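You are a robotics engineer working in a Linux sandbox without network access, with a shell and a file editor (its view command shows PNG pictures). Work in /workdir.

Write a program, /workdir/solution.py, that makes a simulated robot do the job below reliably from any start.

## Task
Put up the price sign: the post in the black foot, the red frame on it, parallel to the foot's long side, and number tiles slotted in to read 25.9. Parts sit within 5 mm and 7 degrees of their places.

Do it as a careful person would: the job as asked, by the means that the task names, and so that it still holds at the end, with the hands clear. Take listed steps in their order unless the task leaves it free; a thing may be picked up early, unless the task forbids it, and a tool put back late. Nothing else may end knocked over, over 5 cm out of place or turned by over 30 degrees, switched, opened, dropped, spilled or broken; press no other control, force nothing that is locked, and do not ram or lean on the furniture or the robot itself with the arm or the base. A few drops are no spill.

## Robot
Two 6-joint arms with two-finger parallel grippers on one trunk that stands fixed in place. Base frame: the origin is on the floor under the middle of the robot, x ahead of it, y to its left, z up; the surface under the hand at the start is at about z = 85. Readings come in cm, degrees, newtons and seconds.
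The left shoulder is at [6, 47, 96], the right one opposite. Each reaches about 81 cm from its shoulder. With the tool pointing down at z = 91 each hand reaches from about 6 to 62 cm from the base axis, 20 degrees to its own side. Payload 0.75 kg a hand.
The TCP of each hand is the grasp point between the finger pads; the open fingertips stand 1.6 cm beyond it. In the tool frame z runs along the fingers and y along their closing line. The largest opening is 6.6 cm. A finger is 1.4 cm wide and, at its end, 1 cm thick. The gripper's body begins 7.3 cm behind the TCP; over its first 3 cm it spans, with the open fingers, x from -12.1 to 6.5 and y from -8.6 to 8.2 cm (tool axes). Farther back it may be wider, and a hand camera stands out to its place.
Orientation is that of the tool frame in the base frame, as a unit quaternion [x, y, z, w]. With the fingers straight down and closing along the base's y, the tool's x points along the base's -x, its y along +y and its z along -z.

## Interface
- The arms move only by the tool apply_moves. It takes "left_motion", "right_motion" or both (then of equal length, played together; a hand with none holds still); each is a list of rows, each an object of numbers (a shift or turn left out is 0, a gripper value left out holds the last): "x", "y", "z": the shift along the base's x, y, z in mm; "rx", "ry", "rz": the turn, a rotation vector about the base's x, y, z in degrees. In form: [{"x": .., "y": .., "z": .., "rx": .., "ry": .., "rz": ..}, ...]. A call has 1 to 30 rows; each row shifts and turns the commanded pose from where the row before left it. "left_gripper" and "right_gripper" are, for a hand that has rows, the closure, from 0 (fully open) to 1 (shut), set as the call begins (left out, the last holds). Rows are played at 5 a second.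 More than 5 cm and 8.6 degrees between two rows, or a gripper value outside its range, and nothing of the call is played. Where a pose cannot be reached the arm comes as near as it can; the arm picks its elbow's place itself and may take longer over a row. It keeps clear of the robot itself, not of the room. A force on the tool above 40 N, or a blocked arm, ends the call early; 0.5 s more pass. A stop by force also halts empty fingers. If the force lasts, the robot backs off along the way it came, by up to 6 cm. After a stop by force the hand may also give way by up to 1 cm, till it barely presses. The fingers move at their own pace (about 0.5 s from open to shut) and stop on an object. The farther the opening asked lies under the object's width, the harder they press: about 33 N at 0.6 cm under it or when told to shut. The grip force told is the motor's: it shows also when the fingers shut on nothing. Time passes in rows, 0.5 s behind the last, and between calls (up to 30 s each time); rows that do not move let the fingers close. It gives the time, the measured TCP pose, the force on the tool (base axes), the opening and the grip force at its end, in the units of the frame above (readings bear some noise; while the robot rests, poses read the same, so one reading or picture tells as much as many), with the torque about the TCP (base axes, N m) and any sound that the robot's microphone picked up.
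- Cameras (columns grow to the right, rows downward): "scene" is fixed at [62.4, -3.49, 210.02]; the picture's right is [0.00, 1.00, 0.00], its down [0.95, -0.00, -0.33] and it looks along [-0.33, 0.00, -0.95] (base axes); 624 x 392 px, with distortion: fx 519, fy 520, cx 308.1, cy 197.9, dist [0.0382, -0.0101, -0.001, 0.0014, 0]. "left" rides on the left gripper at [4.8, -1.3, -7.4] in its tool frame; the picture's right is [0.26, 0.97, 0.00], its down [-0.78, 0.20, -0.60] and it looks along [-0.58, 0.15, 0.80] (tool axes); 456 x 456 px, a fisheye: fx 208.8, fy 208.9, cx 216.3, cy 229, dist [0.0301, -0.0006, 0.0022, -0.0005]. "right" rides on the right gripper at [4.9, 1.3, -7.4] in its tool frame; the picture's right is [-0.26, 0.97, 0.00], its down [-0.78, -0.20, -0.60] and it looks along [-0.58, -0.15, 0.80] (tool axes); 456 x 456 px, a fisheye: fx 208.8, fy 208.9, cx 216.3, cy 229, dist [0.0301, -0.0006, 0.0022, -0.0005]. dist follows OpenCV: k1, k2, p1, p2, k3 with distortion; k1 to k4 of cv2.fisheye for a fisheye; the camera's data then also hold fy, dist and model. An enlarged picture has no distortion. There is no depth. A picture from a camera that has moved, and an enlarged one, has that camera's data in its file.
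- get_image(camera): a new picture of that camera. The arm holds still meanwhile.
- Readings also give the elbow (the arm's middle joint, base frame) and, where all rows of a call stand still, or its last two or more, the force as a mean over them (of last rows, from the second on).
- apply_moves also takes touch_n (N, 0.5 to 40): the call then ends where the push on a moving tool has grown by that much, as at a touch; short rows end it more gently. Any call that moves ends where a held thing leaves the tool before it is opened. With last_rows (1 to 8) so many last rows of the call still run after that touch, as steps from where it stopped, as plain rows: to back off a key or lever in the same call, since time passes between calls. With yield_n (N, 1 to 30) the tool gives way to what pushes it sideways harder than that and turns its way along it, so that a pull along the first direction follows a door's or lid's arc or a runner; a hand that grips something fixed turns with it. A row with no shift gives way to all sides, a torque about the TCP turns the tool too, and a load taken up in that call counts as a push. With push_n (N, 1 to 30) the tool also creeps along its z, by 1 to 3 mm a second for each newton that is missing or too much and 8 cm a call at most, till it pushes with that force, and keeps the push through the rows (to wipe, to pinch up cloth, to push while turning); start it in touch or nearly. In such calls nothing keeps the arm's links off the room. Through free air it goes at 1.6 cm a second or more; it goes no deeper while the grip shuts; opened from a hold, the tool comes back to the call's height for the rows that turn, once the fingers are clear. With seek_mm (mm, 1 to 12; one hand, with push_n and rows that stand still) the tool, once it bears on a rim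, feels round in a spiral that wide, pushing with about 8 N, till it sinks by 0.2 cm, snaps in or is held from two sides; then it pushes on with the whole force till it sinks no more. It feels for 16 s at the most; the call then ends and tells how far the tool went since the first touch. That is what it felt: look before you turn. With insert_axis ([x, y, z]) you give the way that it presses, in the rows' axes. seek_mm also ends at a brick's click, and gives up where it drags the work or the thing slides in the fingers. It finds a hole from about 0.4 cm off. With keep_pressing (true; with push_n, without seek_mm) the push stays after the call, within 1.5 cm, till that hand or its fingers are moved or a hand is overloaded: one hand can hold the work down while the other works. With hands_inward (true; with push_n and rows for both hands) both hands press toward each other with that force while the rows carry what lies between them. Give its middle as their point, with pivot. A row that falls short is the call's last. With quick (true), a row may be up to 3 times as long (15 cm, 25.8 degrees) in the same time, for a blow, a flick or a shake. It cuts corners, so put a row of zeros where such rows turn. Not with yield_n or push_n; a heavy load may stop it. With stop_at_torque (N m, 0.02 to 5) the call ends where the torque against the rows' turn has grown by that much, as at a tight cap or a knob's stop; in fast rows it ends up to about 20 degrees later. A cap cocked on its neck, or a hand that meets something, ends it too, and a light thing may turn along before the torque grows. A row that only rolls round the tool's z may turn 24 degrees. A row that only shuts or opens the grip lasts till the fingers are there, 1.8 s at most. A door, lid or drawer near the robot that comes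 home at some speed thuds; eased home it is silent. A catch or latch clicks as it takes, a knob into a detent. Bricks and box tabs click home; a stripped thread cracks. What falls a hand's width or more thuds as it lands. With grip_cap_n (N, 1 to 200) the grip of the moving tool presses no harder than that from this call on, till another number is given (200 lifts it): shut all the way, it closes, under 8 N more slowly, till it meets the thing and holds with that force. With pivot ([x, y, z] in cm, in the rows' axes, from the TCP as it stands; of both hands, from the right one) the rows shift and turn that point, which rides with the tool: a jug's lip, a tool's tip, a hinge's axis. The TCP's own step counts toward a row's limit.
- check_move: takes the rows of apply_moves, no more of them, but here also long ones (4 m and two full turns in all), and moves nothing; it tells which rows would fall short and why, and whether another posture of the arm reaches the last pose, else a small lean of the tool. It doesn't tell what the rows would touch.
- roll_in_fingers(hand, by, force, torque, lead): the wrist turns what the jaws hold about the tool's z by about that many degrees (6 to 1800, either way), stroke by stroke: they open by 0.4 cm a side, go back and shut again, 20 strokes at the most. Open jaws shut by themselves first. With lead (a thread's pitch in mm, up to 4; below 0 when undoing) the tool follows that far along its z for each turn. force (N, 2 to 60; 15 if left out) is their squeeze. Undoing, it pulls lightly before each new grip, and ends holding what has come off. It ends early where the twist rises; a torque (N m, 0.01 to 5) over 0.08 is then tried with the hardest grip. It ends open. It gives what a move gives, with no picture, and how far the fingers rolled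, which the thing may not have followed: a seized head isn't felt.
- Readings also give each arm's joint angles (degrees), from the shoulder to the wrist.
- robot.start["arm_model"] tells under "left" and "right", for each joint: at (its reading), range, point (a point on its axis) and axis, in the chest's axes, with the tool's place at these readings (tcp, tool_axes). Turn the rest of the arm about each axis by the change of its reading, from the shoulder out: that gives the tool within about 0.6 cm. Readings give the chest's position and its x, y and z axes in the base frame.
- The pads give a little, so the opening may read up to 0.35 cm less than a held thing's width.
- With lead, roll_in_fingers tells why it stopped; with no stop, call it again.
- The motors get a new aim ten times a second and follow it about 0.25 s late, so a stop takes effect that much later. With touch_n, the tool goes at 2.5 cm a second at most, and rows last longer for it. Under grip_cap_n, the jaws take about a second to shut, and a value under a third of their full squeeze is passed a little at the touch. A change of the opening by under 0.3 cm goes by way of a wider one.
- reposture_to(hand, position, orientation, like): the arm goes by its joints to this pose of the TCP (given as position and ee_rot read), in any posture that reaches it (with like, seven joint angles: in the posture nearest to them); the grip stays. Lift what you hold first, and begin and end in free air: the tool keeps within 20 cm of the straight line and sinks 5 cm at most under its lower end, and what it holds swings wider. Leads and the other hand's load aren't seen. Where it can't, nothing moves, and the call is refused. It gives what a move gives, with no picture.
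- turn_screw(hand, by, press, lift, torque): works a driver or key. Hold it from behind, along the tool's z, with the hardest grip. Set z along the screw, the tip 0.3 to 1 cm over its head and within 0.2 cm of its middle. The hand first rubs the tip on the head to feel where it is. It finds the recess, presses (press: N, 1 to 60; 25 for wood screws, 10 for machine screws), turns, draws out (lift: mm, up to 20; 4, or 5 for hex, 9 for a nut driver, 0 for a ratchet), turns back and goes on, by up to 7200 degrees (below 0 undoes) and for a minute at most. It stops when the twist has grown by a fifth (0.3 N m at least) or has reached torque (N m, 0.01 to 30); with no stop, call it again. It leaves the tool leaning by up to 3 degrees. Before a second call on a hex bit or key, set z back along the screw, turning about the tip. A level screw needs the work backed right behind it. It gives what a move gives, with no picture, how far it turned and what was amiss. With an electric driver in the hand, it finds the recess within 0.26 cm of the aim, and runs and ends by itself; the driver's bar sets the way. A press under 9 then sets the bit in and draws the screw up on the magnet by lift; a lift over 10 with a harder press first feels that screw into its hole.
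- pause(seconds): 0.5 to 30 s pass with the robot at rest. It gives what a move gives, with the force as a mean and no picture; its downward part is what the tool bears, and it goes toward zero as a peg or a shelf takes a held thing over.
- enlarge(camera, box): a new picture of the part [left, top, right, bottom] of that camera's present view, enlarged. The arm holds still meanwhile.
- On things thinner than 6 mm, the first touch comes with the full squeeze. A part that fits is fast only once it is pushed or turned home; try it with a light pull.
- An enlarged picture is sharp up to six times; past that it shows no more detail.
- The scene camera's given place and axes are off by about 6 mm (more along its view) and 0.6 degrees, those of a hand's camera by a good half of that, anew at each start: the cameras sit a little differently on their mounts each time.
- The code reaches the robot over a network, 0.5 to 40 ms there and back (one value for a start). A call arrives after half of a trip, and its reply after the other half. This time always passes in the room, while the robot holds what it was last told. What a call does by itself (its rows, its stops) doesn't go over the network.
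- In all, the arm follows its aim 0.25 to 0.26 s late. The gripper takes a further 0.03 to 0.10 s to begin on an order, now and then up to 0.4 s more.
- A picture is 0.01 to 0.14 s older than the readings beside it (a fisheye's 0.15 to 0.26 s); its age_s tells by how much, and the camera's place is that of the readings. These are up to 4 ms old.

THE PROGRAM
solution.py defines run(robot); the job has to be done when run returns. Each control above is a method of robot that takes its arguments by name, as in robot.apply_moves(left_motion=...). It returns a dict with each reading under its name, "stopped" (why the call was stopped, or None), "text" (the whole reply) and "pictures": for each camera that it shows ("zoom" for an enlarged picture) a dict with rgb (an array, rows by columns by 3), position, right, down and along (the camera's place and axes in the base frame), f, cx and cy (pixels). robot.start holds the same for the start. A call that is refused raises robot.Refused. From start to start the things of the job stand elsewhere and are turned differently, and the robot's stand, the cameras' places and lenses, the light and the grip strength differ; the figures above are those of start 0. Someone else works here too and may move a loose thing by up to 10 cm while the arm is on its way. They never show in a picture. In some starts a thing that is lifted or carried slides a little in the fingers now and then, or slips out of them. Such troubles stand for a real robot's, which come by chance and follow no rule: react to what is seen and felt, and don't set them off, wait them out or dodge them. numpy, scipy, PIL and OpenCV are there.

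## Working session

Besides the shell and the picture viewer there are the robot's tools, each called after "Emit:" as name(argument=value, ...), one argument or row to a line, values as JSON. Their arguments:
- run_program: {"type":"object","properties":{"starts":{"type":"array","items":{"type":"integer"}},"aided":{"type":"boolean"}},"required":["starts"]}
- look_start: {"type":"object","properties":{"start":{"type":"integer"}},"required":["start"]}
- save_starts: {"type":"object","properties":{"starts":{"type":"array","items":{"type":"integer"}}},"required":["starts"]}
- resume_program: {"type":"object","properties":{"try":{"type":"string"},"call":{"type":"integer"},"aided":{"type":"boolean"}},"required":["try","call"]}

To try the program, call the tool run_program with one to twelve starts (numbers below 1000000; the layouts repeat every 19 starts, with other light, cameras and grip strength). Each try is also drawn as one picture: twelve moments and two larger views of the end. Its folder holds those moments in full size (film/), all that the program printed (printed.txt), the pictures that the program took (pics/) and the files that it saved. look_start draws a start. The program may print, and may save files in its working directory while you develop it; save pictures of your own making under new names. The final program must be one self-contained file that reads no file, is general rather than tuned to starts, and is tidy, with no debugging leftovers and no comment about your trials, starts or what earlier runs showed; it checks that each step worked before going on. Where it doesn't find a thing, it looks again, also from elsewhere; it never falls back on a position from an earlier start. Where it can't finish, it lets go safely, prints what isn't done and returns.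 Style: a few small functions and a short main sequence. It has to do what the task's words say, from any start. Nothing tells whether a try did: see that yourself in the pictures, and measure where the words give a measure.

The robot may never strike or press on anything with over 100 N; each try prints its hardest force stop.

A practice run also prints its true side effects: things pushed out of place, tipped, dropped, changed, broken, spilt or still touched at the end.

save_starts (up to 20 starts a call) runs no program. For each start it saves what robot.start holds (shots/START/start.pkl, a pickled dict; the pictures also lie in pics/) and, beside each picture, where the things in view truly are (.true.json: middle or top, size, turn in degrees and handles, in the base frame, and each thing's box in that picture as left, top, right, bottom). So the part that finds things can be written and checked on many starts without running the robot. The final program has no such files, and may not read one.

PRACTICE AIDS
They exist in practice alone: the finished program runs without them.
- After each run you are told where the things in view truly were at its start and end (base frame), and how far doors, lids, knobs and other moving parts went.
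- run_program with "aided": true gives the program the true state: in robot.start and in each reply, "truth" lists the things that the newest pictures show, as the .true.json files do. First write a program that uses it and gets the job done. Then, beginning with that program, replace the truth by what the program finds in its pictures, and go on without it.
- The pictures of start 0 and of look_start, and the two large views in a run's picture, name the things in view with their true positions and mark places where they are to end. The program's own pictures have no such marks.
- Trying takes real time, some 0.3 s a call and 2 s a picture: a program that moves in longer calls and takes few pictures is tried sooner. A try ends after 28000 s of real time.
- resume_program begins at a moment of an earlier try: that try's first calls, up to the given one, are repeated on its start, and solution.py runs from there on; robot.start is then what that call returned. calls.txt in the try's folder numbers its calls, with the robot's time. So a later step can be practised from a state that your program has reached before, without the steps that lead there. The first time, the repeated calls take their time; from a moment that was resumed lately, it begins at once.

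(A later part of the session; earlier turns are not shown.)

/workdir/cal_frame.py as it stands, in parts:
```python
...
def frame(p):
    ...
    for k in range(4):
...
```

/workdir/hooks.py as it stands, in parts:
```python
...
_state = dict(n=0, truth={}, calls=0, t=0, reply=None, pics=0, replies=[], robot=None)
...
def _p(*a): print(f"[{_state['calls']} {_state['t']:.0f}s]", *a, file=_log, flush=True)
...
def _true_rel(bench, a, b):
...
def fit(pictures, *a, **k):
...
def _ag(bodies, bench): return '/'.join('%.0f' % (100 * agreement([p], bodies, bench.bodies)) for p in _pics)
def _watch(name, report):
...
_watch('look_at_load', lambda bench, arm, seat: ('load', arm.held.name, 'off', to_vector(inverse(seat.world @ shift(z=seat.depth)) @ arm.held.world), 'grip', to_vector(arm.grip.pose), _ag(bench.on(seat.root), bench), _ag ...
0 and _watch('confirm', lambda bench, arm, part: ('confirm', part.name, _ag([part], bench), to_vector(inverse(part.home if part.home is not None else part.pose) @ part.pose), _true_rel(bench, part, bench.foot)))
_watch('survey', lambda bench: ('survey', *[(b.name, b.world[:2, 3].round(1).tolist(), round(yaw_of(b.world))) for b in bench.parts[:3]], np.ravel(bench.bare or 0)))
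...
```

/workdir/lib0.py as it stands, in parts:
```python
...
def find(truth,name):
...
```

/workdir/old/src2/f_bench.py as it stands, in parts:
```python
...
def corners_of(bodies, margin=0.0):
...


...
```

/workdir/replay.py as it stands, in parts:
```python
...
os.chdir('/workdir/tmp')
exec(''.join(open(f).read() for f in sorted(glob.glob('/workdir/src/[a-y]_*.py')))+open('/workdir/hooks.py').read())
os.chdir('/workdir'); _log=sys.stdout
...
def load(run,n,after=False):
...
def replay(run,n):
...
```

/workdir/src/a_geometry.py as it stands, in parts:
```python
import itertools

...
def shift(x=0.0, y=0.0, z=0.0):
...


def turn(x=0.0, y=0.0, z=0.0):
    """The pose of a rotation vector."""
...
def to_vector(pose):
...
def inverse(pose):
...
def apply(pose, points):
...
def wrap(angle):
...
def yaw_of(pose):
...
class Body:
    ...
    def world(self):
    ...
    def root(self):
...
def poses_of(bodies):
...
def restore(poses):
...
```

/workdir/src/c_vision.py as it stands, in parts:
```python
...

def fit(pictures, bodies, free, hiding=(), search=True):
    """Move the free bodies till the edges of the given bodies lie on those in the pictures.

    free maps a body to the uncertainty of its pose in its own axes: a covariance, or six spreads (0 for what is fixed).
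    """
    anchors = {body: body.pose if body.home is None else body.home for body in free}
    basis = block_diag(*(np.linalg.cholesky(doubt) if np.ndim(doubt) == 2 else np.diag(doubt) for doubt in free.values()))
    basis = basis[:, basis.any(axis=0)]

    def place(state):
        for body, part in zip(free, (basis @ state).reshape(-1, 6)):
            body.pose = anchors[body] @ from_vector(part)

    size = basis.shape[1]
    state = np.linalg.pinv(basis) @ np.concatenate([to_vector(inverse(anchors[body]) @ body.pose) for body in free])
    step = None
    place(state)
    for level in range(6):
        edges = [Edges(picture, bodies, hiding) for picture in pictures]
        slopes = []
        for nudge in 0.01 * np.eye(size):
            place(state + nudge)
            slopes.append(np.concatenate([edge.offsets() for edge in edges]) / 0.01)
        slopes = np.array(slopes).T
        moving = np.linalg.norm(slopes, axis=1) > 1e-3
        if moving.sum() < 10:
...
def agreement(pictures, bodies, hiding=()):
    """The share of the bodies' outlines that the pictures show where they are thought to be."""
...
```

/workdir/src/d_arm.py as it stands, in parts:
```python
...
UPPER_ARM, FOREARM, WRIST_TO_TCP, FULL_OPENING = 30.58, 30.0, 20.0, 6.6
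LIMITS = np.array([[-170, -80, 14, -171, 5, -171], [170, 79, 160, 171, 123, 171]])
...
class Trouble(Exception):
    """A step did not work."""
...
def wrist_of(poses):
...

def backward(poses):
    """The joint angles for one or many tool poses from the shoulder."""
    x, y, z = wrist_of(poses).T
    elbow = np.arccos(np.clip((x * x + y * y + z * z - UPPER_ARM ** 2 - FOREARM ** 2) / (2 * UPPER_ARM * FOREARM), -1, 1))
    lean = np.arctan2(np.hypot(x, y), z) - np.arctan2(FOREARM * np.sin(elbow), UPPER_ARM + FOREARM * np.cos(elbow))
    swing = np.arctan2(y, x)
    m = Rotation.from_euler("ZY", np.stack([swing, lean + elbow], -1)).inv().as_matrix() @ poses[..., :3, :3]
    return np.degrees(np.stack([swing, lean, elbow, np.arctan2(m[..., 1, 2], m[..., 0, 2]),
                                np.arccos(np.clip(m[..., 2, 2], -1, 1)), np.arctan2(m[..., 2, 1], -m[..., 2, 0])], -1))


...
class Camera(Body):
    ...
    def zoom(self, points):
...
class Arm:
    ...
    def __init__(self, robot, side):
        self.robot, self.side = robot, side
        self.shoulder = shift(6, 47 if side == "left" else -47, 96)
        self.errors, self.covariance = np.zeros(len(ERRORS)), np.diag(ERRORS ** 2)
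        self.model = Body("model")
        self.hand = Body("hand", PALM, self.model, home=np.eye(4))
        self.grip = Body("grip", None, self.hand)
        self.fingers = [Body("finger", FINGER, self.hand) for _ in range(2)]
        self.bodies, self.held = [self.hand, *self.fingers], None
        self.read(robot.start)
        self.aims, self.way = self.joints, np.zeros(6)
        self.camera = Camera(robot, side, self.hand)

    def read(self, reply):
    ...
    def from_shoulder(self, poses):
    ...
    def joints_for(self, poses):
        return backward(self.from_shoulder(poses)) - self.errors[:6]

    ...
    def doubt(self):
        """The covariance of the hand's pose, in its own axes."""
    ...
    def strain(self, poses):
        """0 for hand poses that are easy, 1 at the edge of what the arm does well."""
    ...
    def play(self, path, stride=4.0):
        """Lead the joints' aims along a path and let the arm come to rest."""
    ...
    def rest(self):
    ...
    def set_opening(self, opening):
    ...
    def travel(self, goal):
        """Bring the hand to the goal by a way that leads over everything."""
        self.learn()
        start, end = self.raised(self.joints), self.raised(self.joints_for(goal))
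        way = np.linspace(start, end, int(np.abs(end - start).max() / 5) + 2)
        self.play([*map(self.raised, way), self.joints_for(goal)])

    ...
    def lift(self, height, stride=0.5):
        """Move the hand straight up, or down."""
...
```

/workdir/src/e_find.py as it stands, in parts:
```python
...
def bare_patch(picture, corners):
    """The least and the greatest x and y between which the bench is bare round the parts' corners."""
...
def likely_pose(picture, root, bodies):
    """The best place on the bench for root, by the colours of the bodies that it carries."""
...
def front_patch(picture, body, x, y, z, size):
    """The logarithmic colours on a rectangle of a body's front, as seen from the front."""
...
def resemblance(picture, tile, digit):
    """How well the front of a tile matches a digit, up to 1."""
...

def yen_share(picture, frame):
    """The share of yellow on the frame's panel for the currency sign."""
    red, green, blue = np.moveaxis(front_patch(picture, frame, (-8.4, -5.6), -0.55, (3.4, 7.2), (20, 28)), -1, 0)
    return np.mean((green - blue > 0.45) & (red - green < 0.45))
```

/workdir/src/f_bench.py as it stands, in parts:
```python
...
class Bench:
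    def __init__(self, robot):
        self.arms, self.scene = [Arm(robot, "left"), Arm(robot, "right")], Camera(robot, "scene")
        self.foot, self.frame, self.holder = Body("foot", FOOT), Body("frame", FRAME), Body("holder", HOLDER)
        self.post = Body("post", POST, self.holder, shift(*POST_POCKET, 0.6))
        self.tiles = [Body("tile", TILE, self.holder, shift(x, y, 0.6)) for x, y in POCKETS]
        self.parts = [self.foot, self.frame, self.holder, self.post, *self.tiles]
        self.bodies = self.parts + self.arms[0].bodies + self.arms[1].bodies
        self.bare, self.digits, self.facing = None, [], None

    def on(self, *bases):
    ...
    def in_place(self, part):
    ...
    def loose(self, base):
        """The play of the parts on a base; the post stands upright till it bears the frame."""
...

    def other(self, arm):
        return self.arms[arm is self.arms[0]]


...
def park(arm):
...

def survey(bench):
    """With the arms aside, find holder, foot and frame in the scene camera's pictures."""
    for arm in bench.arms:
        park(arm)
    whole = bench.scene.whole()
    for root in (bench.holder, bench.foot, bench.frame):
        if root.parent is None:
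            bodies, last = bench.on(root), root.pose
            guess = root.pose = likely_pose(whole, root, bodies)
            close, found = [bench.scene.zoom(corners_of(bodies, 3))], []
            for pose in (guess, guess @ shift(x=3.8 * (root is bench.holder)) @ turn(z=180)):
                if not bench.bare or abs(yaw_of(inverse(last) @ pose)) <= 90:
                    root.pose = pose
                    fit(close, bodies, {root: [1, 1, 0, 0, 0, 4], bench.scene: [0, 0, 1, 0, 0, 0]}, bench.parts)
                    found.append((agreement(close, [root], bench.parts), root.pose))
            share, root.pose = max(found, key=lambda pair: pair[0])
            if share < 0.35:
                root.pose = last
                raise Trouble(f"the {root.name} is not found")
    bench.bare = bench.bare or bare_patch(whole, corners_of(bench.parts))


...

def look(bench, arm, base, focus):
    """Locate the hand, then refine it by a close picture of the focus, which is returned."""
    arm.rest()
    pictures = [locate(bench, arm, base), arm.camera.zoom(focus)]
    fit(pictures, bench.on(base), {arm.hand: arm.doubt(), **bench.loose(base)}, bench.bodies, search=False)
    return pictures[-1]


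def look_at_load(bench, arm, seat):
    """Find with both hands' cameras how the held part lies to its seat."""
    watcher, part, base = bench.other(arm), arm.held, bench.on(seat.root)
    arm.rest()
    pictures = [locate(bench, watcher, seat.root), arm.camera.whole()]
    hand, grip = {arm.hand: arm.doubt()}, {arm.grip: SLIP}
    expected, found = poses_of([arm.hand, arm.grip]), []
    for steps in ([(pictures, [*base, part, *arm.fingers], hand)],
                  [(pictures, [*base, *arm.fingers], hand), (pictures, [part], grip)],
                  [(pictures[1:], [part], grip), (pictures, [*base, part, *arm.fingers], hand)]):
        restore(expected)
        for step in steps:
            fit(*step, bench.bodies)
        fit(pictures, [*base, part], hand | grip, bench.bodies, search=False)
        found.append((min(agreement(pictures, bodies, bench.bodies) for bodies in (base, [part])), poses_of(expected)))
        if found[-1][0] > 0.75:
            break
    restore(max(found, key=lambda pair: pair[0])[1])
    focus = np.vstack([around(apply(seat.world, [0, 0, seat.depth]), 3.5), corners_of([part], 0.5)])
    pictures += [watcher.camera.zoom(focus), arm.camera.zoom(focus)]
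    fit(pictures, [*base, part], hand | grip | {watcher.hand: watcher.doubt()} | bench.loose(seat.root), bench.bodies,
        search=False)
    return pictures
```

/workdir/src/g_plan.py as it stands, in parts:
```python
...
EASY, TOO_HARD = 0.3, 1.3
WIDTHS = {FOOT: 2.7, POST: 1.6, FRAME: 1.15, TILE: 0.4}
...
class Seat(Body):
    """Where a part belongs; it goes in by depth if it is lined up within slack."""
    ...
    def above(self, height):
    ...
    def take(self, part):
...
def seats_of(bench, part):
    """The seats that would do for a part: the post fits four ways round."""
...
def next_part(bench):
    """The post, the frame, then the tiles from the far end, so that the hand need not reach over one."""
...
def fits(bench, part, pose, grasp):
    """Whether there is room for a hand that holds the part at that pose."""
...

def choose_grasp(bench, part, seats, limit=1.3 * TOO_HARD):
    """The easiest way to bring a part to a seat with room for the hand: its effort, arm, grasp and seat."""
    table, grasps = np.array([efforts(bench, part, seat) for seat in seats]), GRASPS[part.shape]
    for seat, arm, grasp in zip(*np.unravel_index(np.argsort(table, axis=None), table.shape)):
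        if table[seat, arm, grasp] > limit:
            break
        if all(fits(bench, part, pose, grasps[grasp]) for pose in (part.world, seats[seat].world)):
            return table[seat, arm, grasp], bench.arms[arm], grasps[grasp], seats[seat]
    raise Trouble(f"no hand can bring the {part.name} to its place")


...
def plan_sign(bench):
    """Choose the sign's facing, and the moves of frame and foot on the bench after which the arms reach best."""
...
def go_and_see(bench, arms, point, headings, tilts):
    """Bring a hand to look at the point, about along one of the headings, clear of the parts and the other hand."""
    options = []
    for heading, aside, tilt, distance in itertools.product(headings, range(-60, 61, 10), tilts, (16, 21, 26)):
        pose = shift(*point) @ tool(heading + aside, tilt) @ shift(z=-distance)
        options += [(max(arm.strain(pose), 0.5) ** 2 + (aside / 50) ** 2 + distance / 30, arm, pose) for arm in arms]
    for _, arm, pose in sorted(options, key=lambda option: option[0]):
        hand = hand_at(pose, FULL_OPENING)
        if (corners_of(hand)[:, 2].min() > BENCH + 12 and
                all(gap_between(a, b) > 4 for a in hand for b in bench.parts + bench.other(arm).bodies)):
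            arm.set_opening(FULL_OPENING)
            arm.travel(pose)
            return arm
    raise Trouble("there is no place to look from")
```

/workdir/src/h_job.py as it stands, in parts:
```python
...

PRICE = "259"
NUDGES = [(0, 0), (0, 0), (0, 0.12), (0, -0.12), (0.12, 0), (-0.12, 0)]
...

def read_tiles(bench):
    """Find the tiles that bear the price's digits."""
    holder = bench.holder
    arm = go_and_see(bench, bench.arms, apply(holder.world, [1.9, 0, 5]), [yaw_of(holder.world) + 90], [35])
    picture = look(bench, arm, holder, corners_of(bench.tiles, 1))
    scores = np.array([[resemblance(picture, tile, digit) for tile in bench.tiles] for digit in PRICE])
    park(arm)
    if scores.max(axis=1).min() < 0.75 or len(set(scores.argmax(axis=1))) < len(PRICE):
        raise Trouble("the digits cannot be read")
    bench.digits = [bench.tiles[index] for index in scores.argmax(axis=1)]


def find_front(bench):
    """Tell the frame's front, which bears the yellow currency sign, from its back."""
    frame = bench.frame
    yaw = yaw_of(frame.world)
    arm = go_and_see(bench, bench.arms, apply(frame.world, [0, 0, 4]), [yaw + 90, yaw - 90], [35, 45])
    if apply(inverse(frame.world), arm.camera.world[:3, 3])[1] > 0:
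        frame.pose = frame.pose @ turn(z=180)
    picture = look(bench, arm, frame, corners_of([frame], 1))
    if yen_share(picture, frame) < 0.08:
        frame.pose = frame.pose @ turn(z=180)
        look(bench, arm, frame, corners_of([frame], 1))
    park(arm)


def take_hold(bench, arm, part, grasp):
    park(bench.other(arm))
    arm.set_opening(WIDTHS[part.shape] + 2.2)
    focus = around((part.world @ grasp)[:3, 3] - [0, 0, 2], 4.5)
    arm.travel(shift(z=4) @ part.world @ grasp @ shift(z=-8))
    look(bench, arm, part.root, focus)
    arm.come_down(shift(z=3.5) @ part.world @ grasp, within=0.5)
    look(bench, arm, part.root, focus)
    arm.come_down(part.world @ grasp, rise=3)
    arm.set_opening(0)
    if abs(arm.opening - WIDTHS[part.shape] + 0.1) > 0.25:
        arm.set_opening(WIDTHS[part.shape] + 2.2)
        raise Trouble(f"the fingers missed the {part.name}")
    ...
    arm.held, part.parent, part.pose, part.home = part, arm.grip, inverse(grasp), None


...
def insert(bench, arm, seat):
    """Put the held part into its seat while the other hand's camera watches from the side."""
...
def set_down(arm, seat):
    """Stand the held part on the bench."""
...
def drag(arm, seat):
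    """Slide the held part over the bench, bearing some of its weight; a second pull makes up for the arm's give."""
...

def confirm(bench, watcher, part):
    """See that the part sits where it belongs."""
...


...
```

```bash
cd /workdir && mkdir -p old/src3 && cp src/* old/src3/ && python - <<'E'
import re
def sub(f,a,b,n=1):
    s=open(f).read(); assert s.count(a)>=1,(f,a); open(f,'w').write(s.replace(a,b) if n==0 else s.replace(a,b,n))
# vision
f='src/c_vision.py'
sub(f,'''def fit(pictures, bodies, free, hiding=(), search=True):
    """Move the free bodies till the edges of the given bodies lie on those in the pictures.

    free maps a body to the uncertainty of its pose in its own axes: a covariance, or six spreads (0 for what is fixed).
    """
    anchors = {body: body.pose if body.home is None else body.home for body in free}
    basis = block_diag(*(np.linalg.cholesky(doubt) if np.ndim(doubt) == 2 else np.diag(doubt) for doubt in free.values()))
''','''def fit(pictures, bodies, free, hiding=(), search=True, scatter=None):
    """Move the free bodies till the edges of the given bodies lie on those in the pictures.

    free maps a body to the uncertainty of its pose in its own axes: a covariance, or six spreads (0 for what is fixed).
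    With scatter (a random generator) the fit starts from anywhere within that uncertainty.
    """
    anchors = {body: body.pose if body.home is None else body.home for body in free}
    basis = block_diag(*(np.linalg.cholesky(d) if np.ndim(d) == 2 else np.diag(d) for d in free.values()))
''')
sub(f,'''    step = None
    place(state)
''','''    state, step = state + (scatter.normal(size=size) if scatter else 0), None
    place(state)
''')
open(f,'a').write('''

def best_fit(pictures, bodies, free, hiding, tries=6):
    """Fit from one start after another till the pictures agree well; keep the best and tell its agreement."""
    start, found, random = poses_of(free), [], np.random.default_rng(0)
    for attempt in range(tries):
        restore(start)
        fit(pictures, bodies, free, hiding, search=attempt > 0, scatter=random if attempt > 1 else None)
        found.append((agreement(pictures, bodies, hiding), poses_of(free)))
        if found[-1][0] > 0.8:
            break
    return keep_best(found)


def keep_best(found):
    """Of pairs of an agreement and poses, take up the poses with the best agreement, and tell it."""
    share, poses = max(found, key=lambda pair: pair[0])
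    restore(poses)
    return share
''')
# arm
f='src/d_arm.py'
sub(f,'''def backward(poses):
    """The joint angles for one or many tool poses from the shoulder."""
    x, y, z = wrist_of(poses).T
    elbow = np.arccos(np.clip((x * x + y * y + z * z - UPPER_ARM ** 2 - FOREARM ** 2) / (2 * UPPER_ARM * FOREARM), -1, 1))
''','''def backward(poses, least_elbow=0.0):
    """The joint angles for one or many tool poses from the shoulder; the arm points at what is too far for it."""
    x, y, z = wrist_of(poses).T
    cosine = (x * x + y * y + z * z - UPPER_ARM ** 2 - FOREARM ** 2) / (2 * UPPER_ARM * FOREARM)
    elbow = np.arccos(np.clip(cosine, -1, np.cos(np.radians(least_elbow))))
''')
sub(f,'return backward(self.from_shoulder(poses)) - self.errors[:6]','return backward(self.from_shoulder(poses), LIMITS[0, 2] + 2) - self.errors[:6]')
sub(f,'self.play([*map(self.raised, way), self.joints_for(goal)])','self.play([*map(self.raised, way), self.joints_for(goal)], stride=2.0 if self.held else 4.0)')
sub(f,'self.bodies, self.held = [self.hand, *self.fingers], None','self.bodies, self.held, self.errand = [self.hand, *self.fingers], None, None')
# bench
f='src/f_bench.py'
s=open(f).read()
a=s.index('def survey'); b=s.index('def look(bench')
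s=s[:a]+'''def find(bench, whole, root):
    """Find a part that stands on the bench, with what it carries, in the scene camera's pictures."""
    bodies, before, found = bench.on(root), poses_of([root]), []
    free = {root: [1, 1, 0, 0, 0, 4], bench.scene: [0, 0, 1, 0, 0, 0]}
    last, guess = root.pose, likely_pose(whole, root, bodies)
    root.pose = guess
    close = [bench.scene.zoom(corners_of(bodies, 4.5))]
    for root.pose in (guess, turned_round(root)):
        if not bench.bare or abs(yaw_of(inverse(last) @ root.pose)) <= 90:
            found.append((best_fit(close, bodies, free, bench.parts, tries=4), poses_of(free)))
    keep_best(found)
    if agreement(close, [root], bench.parts) < 0.35:
        restore(before)
        raise Trouble(f"the {root.name} is not found")


def turned_round(part):
    """The pose in which a part, or the holder's set of tiles, covers the same ground end for end."""
    return part.pose @ shift(x=3.8 * (part.shape is HOLDER)) @ turn(z=180)


def survey(bench):
    """With the arms aside, find everything that stands on the bench."""
    for arm in bench.arms:
        park(arm)
    whole = bench.scene.whole()
    for part in bench.parts:
        if part.parent is None:
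            find(bench, whole, part)
    bench.bare = bench.bare or bare_patch(whole, corners_of(bench.parts))


def locate(bench, arm, base):
    """Correct the arm's hand by a whole picture of the base and what lies round it."""
    picture, free = arm.camera.whole(), {arm.hand: arm.doubt(), **bench.loose(base)}
    expected = poses_of(free)
    fit([picture], [part for part in bench.parts if part.root in bench.parts], free, bench.bodies)
    if best_fit([picture], bench.on(base), free, bench.bodies) < 0.5:
        restore(expected)
        raise Trouble(f"the {base.name} is not where it was")
    return picture


'''+s[b:]
s=s.replace('''    restore(max(found, key=lambda pair: pair[0])[1])
''','''    keep_best(found)
''')
s=s.replace('''        self.bare, self.digits, self.facing = None, [], None
''','''        self.bare, self.digits, self.facing, self.setbacks = None, [], None, 0
        self.scene.home, self.random = self.scene.pose, np.random.default_rng(0)
''')
s=s.replace('''    def other(self, arm):''','''    def whims(self, size):
        """Random extra costs, so that after a setback other ways are tried."""
        return self.random.uniform(0, 0.1 * self.setbacks, size)

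    def other(self, arm):''')
s=s.replace("{root: [1, 1, 0, 0, 0, 4], bench.scene: [0, 0, 1, 0, 0, 0]}","{root: [1, 1, 0, 0, 0, 4], bench.scene: [0, 0, 1.5, 0, 0, 0]}")
open(f,'w').write(s)
# plan
f='src/g_plan.py'
sub(f,'limit=1.3 * TOO_HARD','limit=1.2 * TOO_HARD')
sub(f,'''    for seat, arm, grasp in zip(*np.unravel_index(np.argsort(table, axis=None), table.shape)):
        if table[seat, arm, grasp] > limit:
            break
        if all(''','''    order = np.argsort(table + bench.whims(table.shape), axis=None)
    for seat, arm, grasp in zip(*np.unravel_index(order[table.flat[order] <= limit], table.shape)):
        if all(''')
sub(f,'''        options += [(max(arm.strain(pose), 0.5) ** 2 + (aside / 50) ** 2 + distance / 30, arm, pose) for arm in arms]
''','''        cost = (aside / 50) ** 2 + distance / 30 + 3 * bench.whims(None)
        options += [(cost + max(arm.strain(pose), 0.5) ** 2, arm, pose) for arm in arms]
''')
# job
f='src/h_job.py'
s=open(f).read()
a=s.index('def read_tiles'); b=s.index('def find_front')
s=s[:a]+'''def read_tiles(bench):
    """Find the tiles that bear the price's digits; tiles that show none are taken to face the other way."""
    holder = bench.holder
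    try:
        arm = go_and_see(bench, bench.arms, apply(holder.world, [1.9, 0, 5]), [yaw_of(holder.world) + 90], [35])
        picture = look(bench, arm, holder, corners_of(bench.tiles, 1))
        scores = np.array([[resemblance(picture, tile, digit) for tile in bench.tiles] for digit in PRICE])
        if scores.max(axis=1).min() < 0.75 or len(set(scores.argmax(axis=1))) < len(PRICE):
            raise Trouble("the digits cannot be read")
    except Trouble:
        holder.pose = turned_round(holder) if bench.setbacks % 2 else holder.pose
        raise
    bench.digits = [bench.tiles[index] for index in scores.argmax(axis=1)]
    park(arm)


'''+s[b:]
s=s.replace('frame.pose = frame.pose @ turn(z=180)','frame.pose = turned_round(frame)')
a=s.index('def confirm')
s=s[:a]+'''def inspect(bench, watcher, part):
    """See that the part sits all the way home."""
    picture = look(bench, watcher, bench.foot, corners_of([part], 1.5))
    seated = agreement([picture], [part], bench.bodies)
    before = poses_of([part])
    raised = best_fit([picture], [part], {part: [0, 0, 1.5, 0, 0, 0]}, bench.bodies, tries=3)
    height = (part.pose - part.home)[2, 3]
    restore(before)
    return seated, raised, height


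def deliver(bench, arm, seat):
    part = arm.held
    if part is bench.foot:
        drag(arm, seat)
    elif seat.parent is None:
        set_down(arm, seat)
    else:
        insert(bench, arm, seat)
    if bench.in_place(part):
        inspect(bench, bench.other(arm), part)


def transfer(bench, part, seats):
    """Take a part up and bring it to one of the seats."""
    _, arm, grasp, seat = choose_grasp(bench, part, seats)
    arm.errand = seats, Seat(part.parent, part.pose, 1.8 * bool(part.parent), 0.15)
    take_hold(bench, arm, part, grasp)
    if part is not bench.foot:
        arm.lift(7.5)
    deliver(bench, arm, seat)


def arrange(bench):
    """Move frame and foot on the bench till the arms can build the sign."""
    for _ in range(4):
        moves = plan_sign(bench)
        if not moves:
            return
        for part, place in moves:
            transfer(bench, part, [Seat(None, place)])
            survey(bench)


def add_part(bench):
    if not bench.in_place(bench.frame):
        arrange(bench)
    if part := next_part(bench):
        transfer(bench, part, seats_of(bench, part))


def recover(bench):
    """After a setback: see how things stand, and free the hands, onward if the grasp still suits, else back."""
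    for arm in bench.arms:
        arm.rest()
        if arm.held and arm.opening < WIDTHS[arm.held.shape] - 0.25:
            arm.errand[1].take(arm.held)
            arm.held = None
        elif not arm.held:
            arm.set_opening(min(max(arm.opening, 2), FULL_OPENING))
    survey(bench)
    for arm in bench.arms:
        if arm.held:
            seats, source = arm.errand
            grasp = inverse(arm.held.world) @ arm.hand.world
            seats = [seat for seat in seats if bench.setbacks % 3 and seat.parent
                     and arm.strain(seat.above(2) @ grasp) < 1.1 and fits(bench, arm.held, seat.world, grasp)]
            deliver(bench, arm, min(seats, key=lambda seat: arm.strain(seat.world @ grasp), default=source))


def persist(bench, step):
    """Take a step; if it does not work, recover and take it again."""
    for bench.setbacks in range(TRIES):
        try:
            if bench.setbacks:
                recover(bench)
            return step(bench)
        except Trouble as trouble:
            print("Setback:", trouble)
    raise Trouble("too many setbacks")


def run(robot):
    bench = Bench(robot)
    try:
        for step in (survey, get_bearings, find_front, read_tiles):
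            persist(bench, step)
        while next_part(bench):
            persist(bench, add_part)
    except Trouble as trouble:
        print(trouble)
    for arm in bench.arms:
        park(arm)
'''
s=s.replace('PRICE = "259"','PRICE, TRIES = "259", 6')
open(f,'w').write(s)
f='hooks.py'
sub(f,"0 and _watch('confirm', lambda bench, arm, part: ('confirm', part.name, _ag([part], bench), to_vector(inverse(part.home if part.home is not None else part.pose) @ part.pose), _true_rel(bench, part, bench.foot)))",
"""_inspect = inspect
def inspect(bench, w, part):
    r = _inspect(bench, w, part); _p('  inspect', part.name, np.array(r), _true_rel(bench, part, bench.foot)); return r""")
E
./build.sh hooks.py && python replay.py 027_start12 13 && python replay.py 027_start11 6 && python replay.py 026_start9 9 && time python t6.py | cut -c1-200
cat > t12.py <<'E'
from replay import *
import replay
for run in sorted(glob.glob('runs/02[5-7]*')):
    run=os.path.basename(run); t0=_time.time()
    name,args,robot=load(run,1); bench=args[0]; bench.scene.home=bench.scene.pose
    whole=bench.scene.whole(); out=[]
    for p,n in ((bench.holder,'tile holder'),(bench.foot,'sign foot'),(bench.frame,'price frame')):
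        find(bench,whole,p); t=replay._state['truth'][n]
        out+=[*(np.array(t['centre'][:2])-p.pose[:2,3]),wrap(t['yaw']-yaw_of(p.pose)) if p is bench.holder else (t['yaw']-yaw_of(p.pose)+90)%180-90]
    print(run,np.array(out),'%.0fs'%(_time.time()-t0))
E
python t12.py
```

```text
[0 0s] TROUBLE no more recorded replies
[0 0s] s013 look right frame [ 0.35 -0.09 -0.47 -0.70  0.14  0.85] 96
[0 0s] TROUBLE the frame is not where it was
[0 0s] s006 look right frame [0.00 0.00 0.00 0.00 0.00 0.00] 48
[0 0s] TROUBLE the foot is not where it was
[0 0s] s009 look left foot [ 0.19 -0.15 -0.37 -0.54 -0.47 -0.27] 20
0 0s 180 y28 post r 0.01 x0 h90 t30 | frame l 0.02 x-1 h0 t30 | 2 r 0.10 x1 h-180 t50 | 5 r 0.07 x1 h-180 t40 | 9 r 0.03 x1 h-180 t35
1 2s 180 y31 MOVE foot [0, 0] 26 l 0.00 | post r 0.01 x0 h90 t30 | frame l 0.16 x-1 h0 t50 | 2 r 0.12 x1 h-180 t45 | 5 r 0.05 x1 h-180 t40 | 9 r 0.02 x1 h-180 t30
2 0s 180 y34 post r 0.02 x0 h90 t35 | frame l 0.13 x-7 h0 t30 | 2 r 0.14 x1 h-180 t50 | 5 r 0.12 x1 h-180 t40 | 9 r 0.04 x1 h-180 t35
3 1s 180 y19 post r 0.00 x0 h90 t30 | frame r 0.09 x-1 h0 t45 | 9 r 0.05 x-1 h0 t40 | 5 r 0.02 x-1 h0 t30 | 2 r 0.01 x-1 h0 t30
4 4s 180 y29 MOVE foot [-2, -4] 13 l 0.00 | post r 0.00 x0 h90 t30 | frame l 0.29 x4 h-180 t45 | 2 r 0.14 x1 h-180 t50 | 5 r 0.19 x1 h-180 t40 | 9 r 0.10 x1 h-180 t45
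5 0s 0 y24 post r 0.00 x0 h90 t30 | frame r 0.12 x4 h-180 t45 | 2 r 0.20 x1 h-180 t50 | 5 r 0.32 x1 h-180 t40 | 9 r 0.17 x1 h-180 t50
6 7s 180 y39 MOVE foot [-2, -4] 0 l 0.00 | post r 0.03 x0 h90 t35 | frame l 0.66 x-7 h-180 t0 | 2 r 0.69 x1 h-180 t40 | 5 r 0.10 x1 h-180 t40 | 9 r 0.19 x1 h-180 t25
7 6s 0 y24 MOVE foot [-2, -4] -26 r 0.00 | post r 0.00 x0 h90 t30 | frame r 0.13 x4 h-180 t45 | 2 r 0.26 x1 h-180 t50 | 5 r 0.40 x1 h-180 t40 | 9 r 0.17 x1 h-180 t50
8 30s 180 y39 MOVE frame [-12, 0] 90 l 0.01 | MOVE foot [-2, -4] -26 l 0.00 | post r 0.04 x0 h90 t40 | frame r 0.32 x8 h-180 t45 | 2 r 0.32 x1 h-180 t50 | 5 r 0.25 x1 h-180 t40 | 9 r 0.05 x1 h-180 t40
9 0s 0 y39 post r 0.06 x0 h90 t50 | frame l 0.07 x-1 h0 t40 | 2 r 0.69 x1 h-180 t50 | 5 r 0.72 x1 h-180 t40 | 9 r 0.33 x1 h-180 t35
10 7s 180 y34 MOVE foot [-4, -2] -26 r 0.00 | post r 0.00 x0 h90 t30 | frame l 0.02 x-1 h0 t30 | 2 r 0.39 x1 h-180 t50 | 5 r 0.56 x1 h-180 t40 | 9 r 0.18 x1 h-180 t50
11 12s 180 y28 MOVE frame [0, 0] 60 l 0.02 | post r 0.02 x0 h90 t35 | frame r 0.23 x8 h-180 t55 | 2 r 0.40 x1 h-180 t50 | 5 r 0.51 x1 h-180 t40 | 9 r 0.11 x1 h-180 t50
12 0s 0 y24 post r 0.00 x0 h90 t30 | frame r 0.32 x8 h-180 t65 | 2 r 0.06 x1 h-180 t45 | 5 r 0.03 x1 h-180 t35 | 9 r 0.01 x1 h-180 t30
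13 5s 0 y40 MOVE foot [-4, 0] 26 l 0.00 | post l 0.04 x0 h0 t40 | frame l 0.72 x8 h0 t0 | 2 r 0.62 x1 h-180 t50 | 5 r 0.72 x1 h-180 t40 | 9 r 0.15 x1 h-180 t45
14 22s 180 y40 MOVE frame [0, 12] 0 l 0.01 | MOVE foot [-10, -6] -85 l 0.00 | post r 0.04 x0 h-180 t40 | frame l 0.10 x-1 h0 t45 | 2 r 0.20 x1 h-180 t50 | 5 r 0.16 x1 h-180 t40 | 9 r 0.04 x1 h-180 t35
15 9s 0 y35 MOVE foot [0, -4] 26 l 0.24 | post r 0.03 x0 h90 t40 | frame r 0.40 x8 h-180 t45 | 2 r 0.21 x1 h-180 t50 | 5 r 0.21 x1 h-180 t40 | 9 r 0.06 x1 h-180 t40
16 32s 180 y30 MOVE foot [-7, -4] 45 r 0.05 | post r 0.02 x0 h90 t35 | frame l 0.23 x-7 h0 t65 | 2 r 0.11 x1 h-180 t50 | 5 r 0.08 x1 h-180 t40 | 9 r 0.03 x1 h-180 t35
17 5s 180 y34 MOVE foot [-4, -2] 13 r 0.00 | post r 0.00 x0 h90 t30 | frame l 0.25 x4 h-180 t65 | 2 r 0.13 x1 h-180 t50 | 5 r 0.14 x1 h-180 t40 | 9 r 0.07 x1 h-180 t45
18 2s 0 y33 MOVE foot [0, -4] 0 l 0.00 | post r 0.00 x0 h90 t30 | frame l 0.25 x4 h-180 t65 | 2 r 0.15 x1 h-180 t50 | 5 r 0.18 x1 h-180 t40 | 9 r 0.07 x1 h-180 t45
real	2m29.757s
user	2m29.708s
sys	0m0.151s
Traceback (most recent call last):
  File "/workdir/t12.py", line 4, in <module>
    run=os.path.basename(run); t0=_time.time()
                                  ^^^^^
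NameError: name '_time' is not defined
```

```bash
cd /workdir && sed -i 's/_time.time()/replay._time.time()/g' t12.py && python t12.py; python replay.py 027_start11 6; head -8 runs/027_start11/log.txt | cut -c1-200
```

```text
025_start14 [-0.52  0.19  0.26 -0.54  0.12 -0.20 -0.60  0.04 -0.49] 4s
025_start2 [ -1.28   4.45 179.28  -0.60   1.41  -0.96  -0.49   1.32  -0.63] 6s
026_start3 [ 0.23 -1.07  0.41  0.24 -1.15  0.23  0.18 -1.23  0.24] 5s
026_start5 [ 0.74  0.85 -0.44  0.83  0.73  0.04  0.71  0.60  0.27] 4s
026_start6 [ 0.11 -0.16 -0.17  0.02 -0.08  0.08 -0.15 -0.17  0.57] 5s
026_start7 [-1.15  1.61 -0.12 -1.23  1.52  0.38 -1.36  1.49  0.12] 5s
026_start8 [ 0.38  0.79  0.22  0.47  0.66 -0.48  0.45  0.67  0.10] 5s
026_start9 [ 0.61  0.49 -0.01  0.54  0.62 -0.09  0.49  0.46  0.56] 6s
027_start10 [-0.20  0.84 -0.12 -0.13  0.86  0.02 -0.20  0.65  0.81] 6s
027_start11 [-1.43 -0.61 -0.16 -1.22 -0.76 -0.32 -1.09 -0.97 -0.13] 5s
027_start12 [ 0.85  0.33 -0.57  0.84  0.45 -0.57  0.82  0.18  0.03] 6s
027_start13 [-0.27  0.37 -0.67 -0.14  0.28 -0.63 -0.04  0.33  0.08] 6s
027_start15 [-0.08 -0.01  0.11 -0.18 -0.07  0.23 -0.30 -0.07  0.19] 6s
027_start16 [ 0.88  1.07  0.41  0.93  1.14 -0.32  0.90  1.03 -0.03] 6s
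027_start17 [-0.18 -1.26 -0.17 -0.05 -1.30  0.40 -0.26 -1.63 -0.04] 5s
027_start18 [ 0.16  0.91 -0.29  0.10  0.85  0.01 -0.08  0.80  0.18] 4s
027_start23 [ 0.95  0.18 -0.37  1.28  0.04  0.29  1.21  0.00 -0.53] 6s
027_start27 [-0.88 -1.31 -0.08 -0.60 -1.36 -0.72 -0.54 -1.35 -0.23] 7s
[0 0s] TROUBLE the frame is not where it was
[0 0s] s006 look right frame [0.00 0.00 0.00 0.00 0.00 0.00] 48
[6 8s] s001 survey ('foot', [47.1, -6.3], 97) ('frame', [48.1, 14.7], 149) ('holder', [50.4, -31.9], -106) [ 34.80 -44.54  61.60  26.40]
[8 20s]   see left aside 0 tilt 29 dist 15 strain 0.38
[10 20s] s002 mount left [ 5.12 -1.09 -8.08] ['1.00', '0.97', '0.98']
[13 21s] s003 look left foot [ 0.01  1.18  0.55 -1.65 -0.76  3.69] 93/88
[16 34s]   see right aside 0 tilt 30 dist 16 strain 0.00
[18 34s] s004 mount right [ 4.73  1.11 -7.24] ['1.00', '0.98', '1.00']
[21 36s] s005 look right foot [-1.42  0.44  0.66  2.00 -1.97 -7.13] 96/94
[24 50s]   see right aside 1 tilt 45 dist 16 strain 0.20
```

View /workdir/tmp/a.jpg

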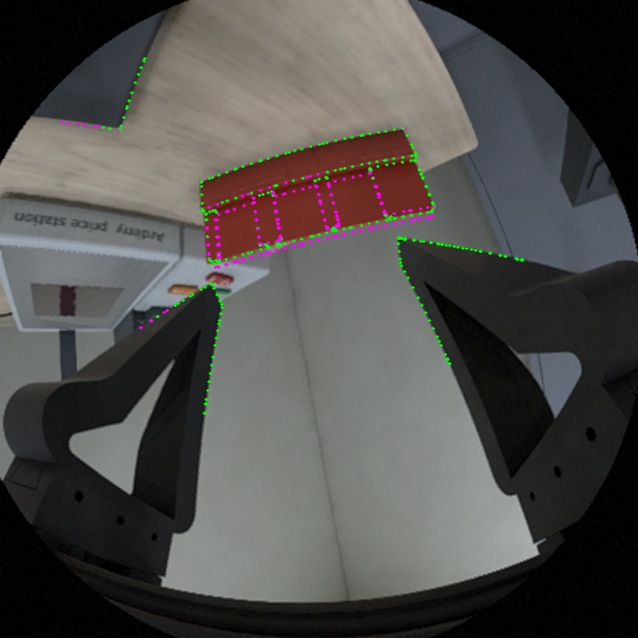

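```bash
cd /workdir && python - <<'E'
def sub(f,a,b,n=1):
    s=open(f).read(); assert s.count(a)>=1,(f,a); open(f,'w').write(s.replace(a,b) if n==0 else s.replace(a,b,n))
def between(f,a,b,new):
    s=open(f).read(); i=s.index(a); j=s.index(b,i) if b else len(s); open(f,'w').write(s[:i]+new+s[j:])
between('src/f_bench.py','def find(','def turned_round','''def find(bench, whole, root):
    """Find a part that stands on the bench, with what it carries, in the scene camera's pictures."""
    bodies, last = bench.on(root), root.pose
    root.pose = likely_pose(whole, root, bodies)
    if bench.bare and abs(yaw_of(inverse(last) @ root.pose)) > 90:
        root.pose = turned_round(root)
    close = [bench.scene.zoom(corners_of(bodies, 4.5))]
    best_fit(close, bodies, {root: [1, 1, 0, 0, 0, 4], bench.scene: [0, 0, 1.5, 0, 0, 0]}, bench.parts)
    found = []
    for root.pose in [root.pose] if bench.bare else [root.pose, turned_round(root)]:
        found.append((agreement(close, [root], bench.parts), poses_of([root])))
    if keep_best(found) < 0.35:
        root.pose = last
        raise Trouble(f"the {root.name} is not found")


''')
between('src/e_find.py','def yen_share',None,'''def shows_yen(picture, frame):
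    """Whether the yellow currency sign is seen at one of the frame's ends."""
    red, green, blue = np.moveaxis(front_patch(picture, frame, (-8.4, 8.4), 0, (3.4, 7.2), (120, 28)), -1, 0)
    yellow = (green - blue > 0.45) & (red - green < 0.45)
    return max(yellow[:, :20].mean(), yellow[:, -20:].mean()) > 0.08
''')
between('src/h_job.py','def find_front','def take_hold','''def find_front(bench):
    """Tell the frame's front, which bears the yellow currency sign, from its back."""
    frame = bench.frame
    yaw = yaw_of(frame.world)
    arm = go_and_see(bench, bench.arms, apply(frame.world, [0, 0, 4]), [yaw + 90, yaw - 90], [35, 45])
    for frame.pose in (frame.pose, turned_round(frame)):
        front_seen = apply(inverse(frame.world), arm.camera.world[:3, 3])[1] < 0
        with contextlib.suppress(Trouble):
            if shows_yen(look(bench, arm, frame, corners_of([frame], 1)), frame) == front_seen:
                return park(arm)
    raise Trouble("the frame's front is not made out")


''')
sub('src/a_geometry.py','import itertools','import contextlib\nimport itertools')
E
./build.sh hooks.py; sed -i 's/find(bench,whole,p);/find(bench,whole,p); out+=[]; /' t12.py; python t12.py
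cat > t13.py <<'E'
from replay import *
import replay,re
for run in sorted(glob.glob('runs/02[5-7]*')):
    L=open(run+'/log.txt').read(); n=int(re.search(r's(\d+) look \w+ frame',L).group(1)); run=os.path.basename(run)
    name,args,robot=load(run,n,True); bench,arm=args[:2]; frame=bench.frame
    arm.rest(); arm.camera.whole()
    try: picture=arm.camera.zoom(corners_of([frame],1))
    except Trouble: continue
    red, green, blue = np.moveaxis(front_patch(picture, frame, (-8.4, 8.4), 0, (3.4, 7.2), (120, 28)), -1, 0)
    yellow = (green - blue > 0.45) & (red - green < 0.45)
    print(run,round(wrap(replay._state['truth']['price frame']['yaw']-yaw_of(frame.pose))),'%.2f %.2f'%(yellow[:, :20].mean(), yellow[:, -20:].mean()))
E
python t13.py
```

```text
025_start14 [-0.52  0.19  0.26 -0.54  0.12 -0.20 -0.60  0.04 -0.49] 3s
025_start2 [-0.87  1.55 -0.94 -0.60  1.41 -0.96 -0.49  1.32 -0.63] 4s
026_start3 [ 0.23 -1.07  0.41  0.24 -1.15  0.22  0.18 -1.23  0.24] 2s
026_start5 [ 0.76  0.82 -0.45  0.83  0.73  0.04  0.74  0.61  0.13] 4s
026_start6 [ 0.11 -0.17 -0.16  0.02 -0.08  0.08 -0.15 -0.17  0.57] 4s
026_start7 [-1.15  1.61 -0.12 -1.23  1.52  0.38 -1.64  1.58  1.13] 4s
026_start8 [ 0.37  0.81  0.17  0.47  0.66 -0.48  0.45  0.67  0.10] 5s
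026_start9 [ 0.61  0.49 -0.01  0.54  0.62 -0.09  0.48  0.35  0.54] 4s
027_start10 [-0.16  0.47 -0.09 -0.13  0.86  0.02 -0.20  0.65  0.81] 4s
027_start11 [-1.43 -0.61 -0.16 -1.22 -0.76 -0.32 -1.09 -0.97 -0.13] 2s
027_start12 [ 0.80  0.36 -0.58  0.89  0.57 -0.52  0.82  0.19  0.03] 5s
027_start13 [-0.27  0.37 -0.67 -0.14  0.28 -0.63 -0.04  0.33  0.08] 4s
027_start15 [-0.08 -0.01  0.11 -0.18 -0.07  0.23 -0.31 -0.10  0.22] 6s
027_start16 [ 0.87  1.14  0.32  0.93  1.14 -0.33  0.90  1.03 -0.03] 4s
027_start17 [-0.18 -1.26 -0.16 -0.05 -1.30  0.40 -0.14 -1.56 -0.01] 5s
027_start18 [ 0.14  0.97 -0.30  0.10  0.85  0.01 -0.07  0.87  0.17] 4s
027_start23 [ 0.76  0.58  0.34  1.28  0.04  0.29  1.21  0.00 -0.53] 4s
027_start27 [-0.88 -1.31 -0.08 -0.60 -1.36 -0.72 -0.54 -1.35 -0.23] 5s
025_start14 180 0.00 0.00
025_start2 -1 0.50 0.00
026_start3 -179 0.00 0.00
026_start5 0 0.49 0.00
026_start6 0 0.46 0.00
026_start7 0 0.49 0.00
026_start8 0 0.47 0.00
026_start9 1 0.47 0.00
027_start10 -180 0.00 0.00
[0 0s] TROUBLE no more recorded replies
027_start12 0 0.46 0.00
027_start13 -180 0.00 0.00
027_start15 0 0.49 0.00
027_start16 180 0.00 0.00
027_start17 0 0.47 0.00
027_start18 0 0.49 0.00
027_start23 179 0.00 0.00
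027_start27 0 0.46 0.00
```

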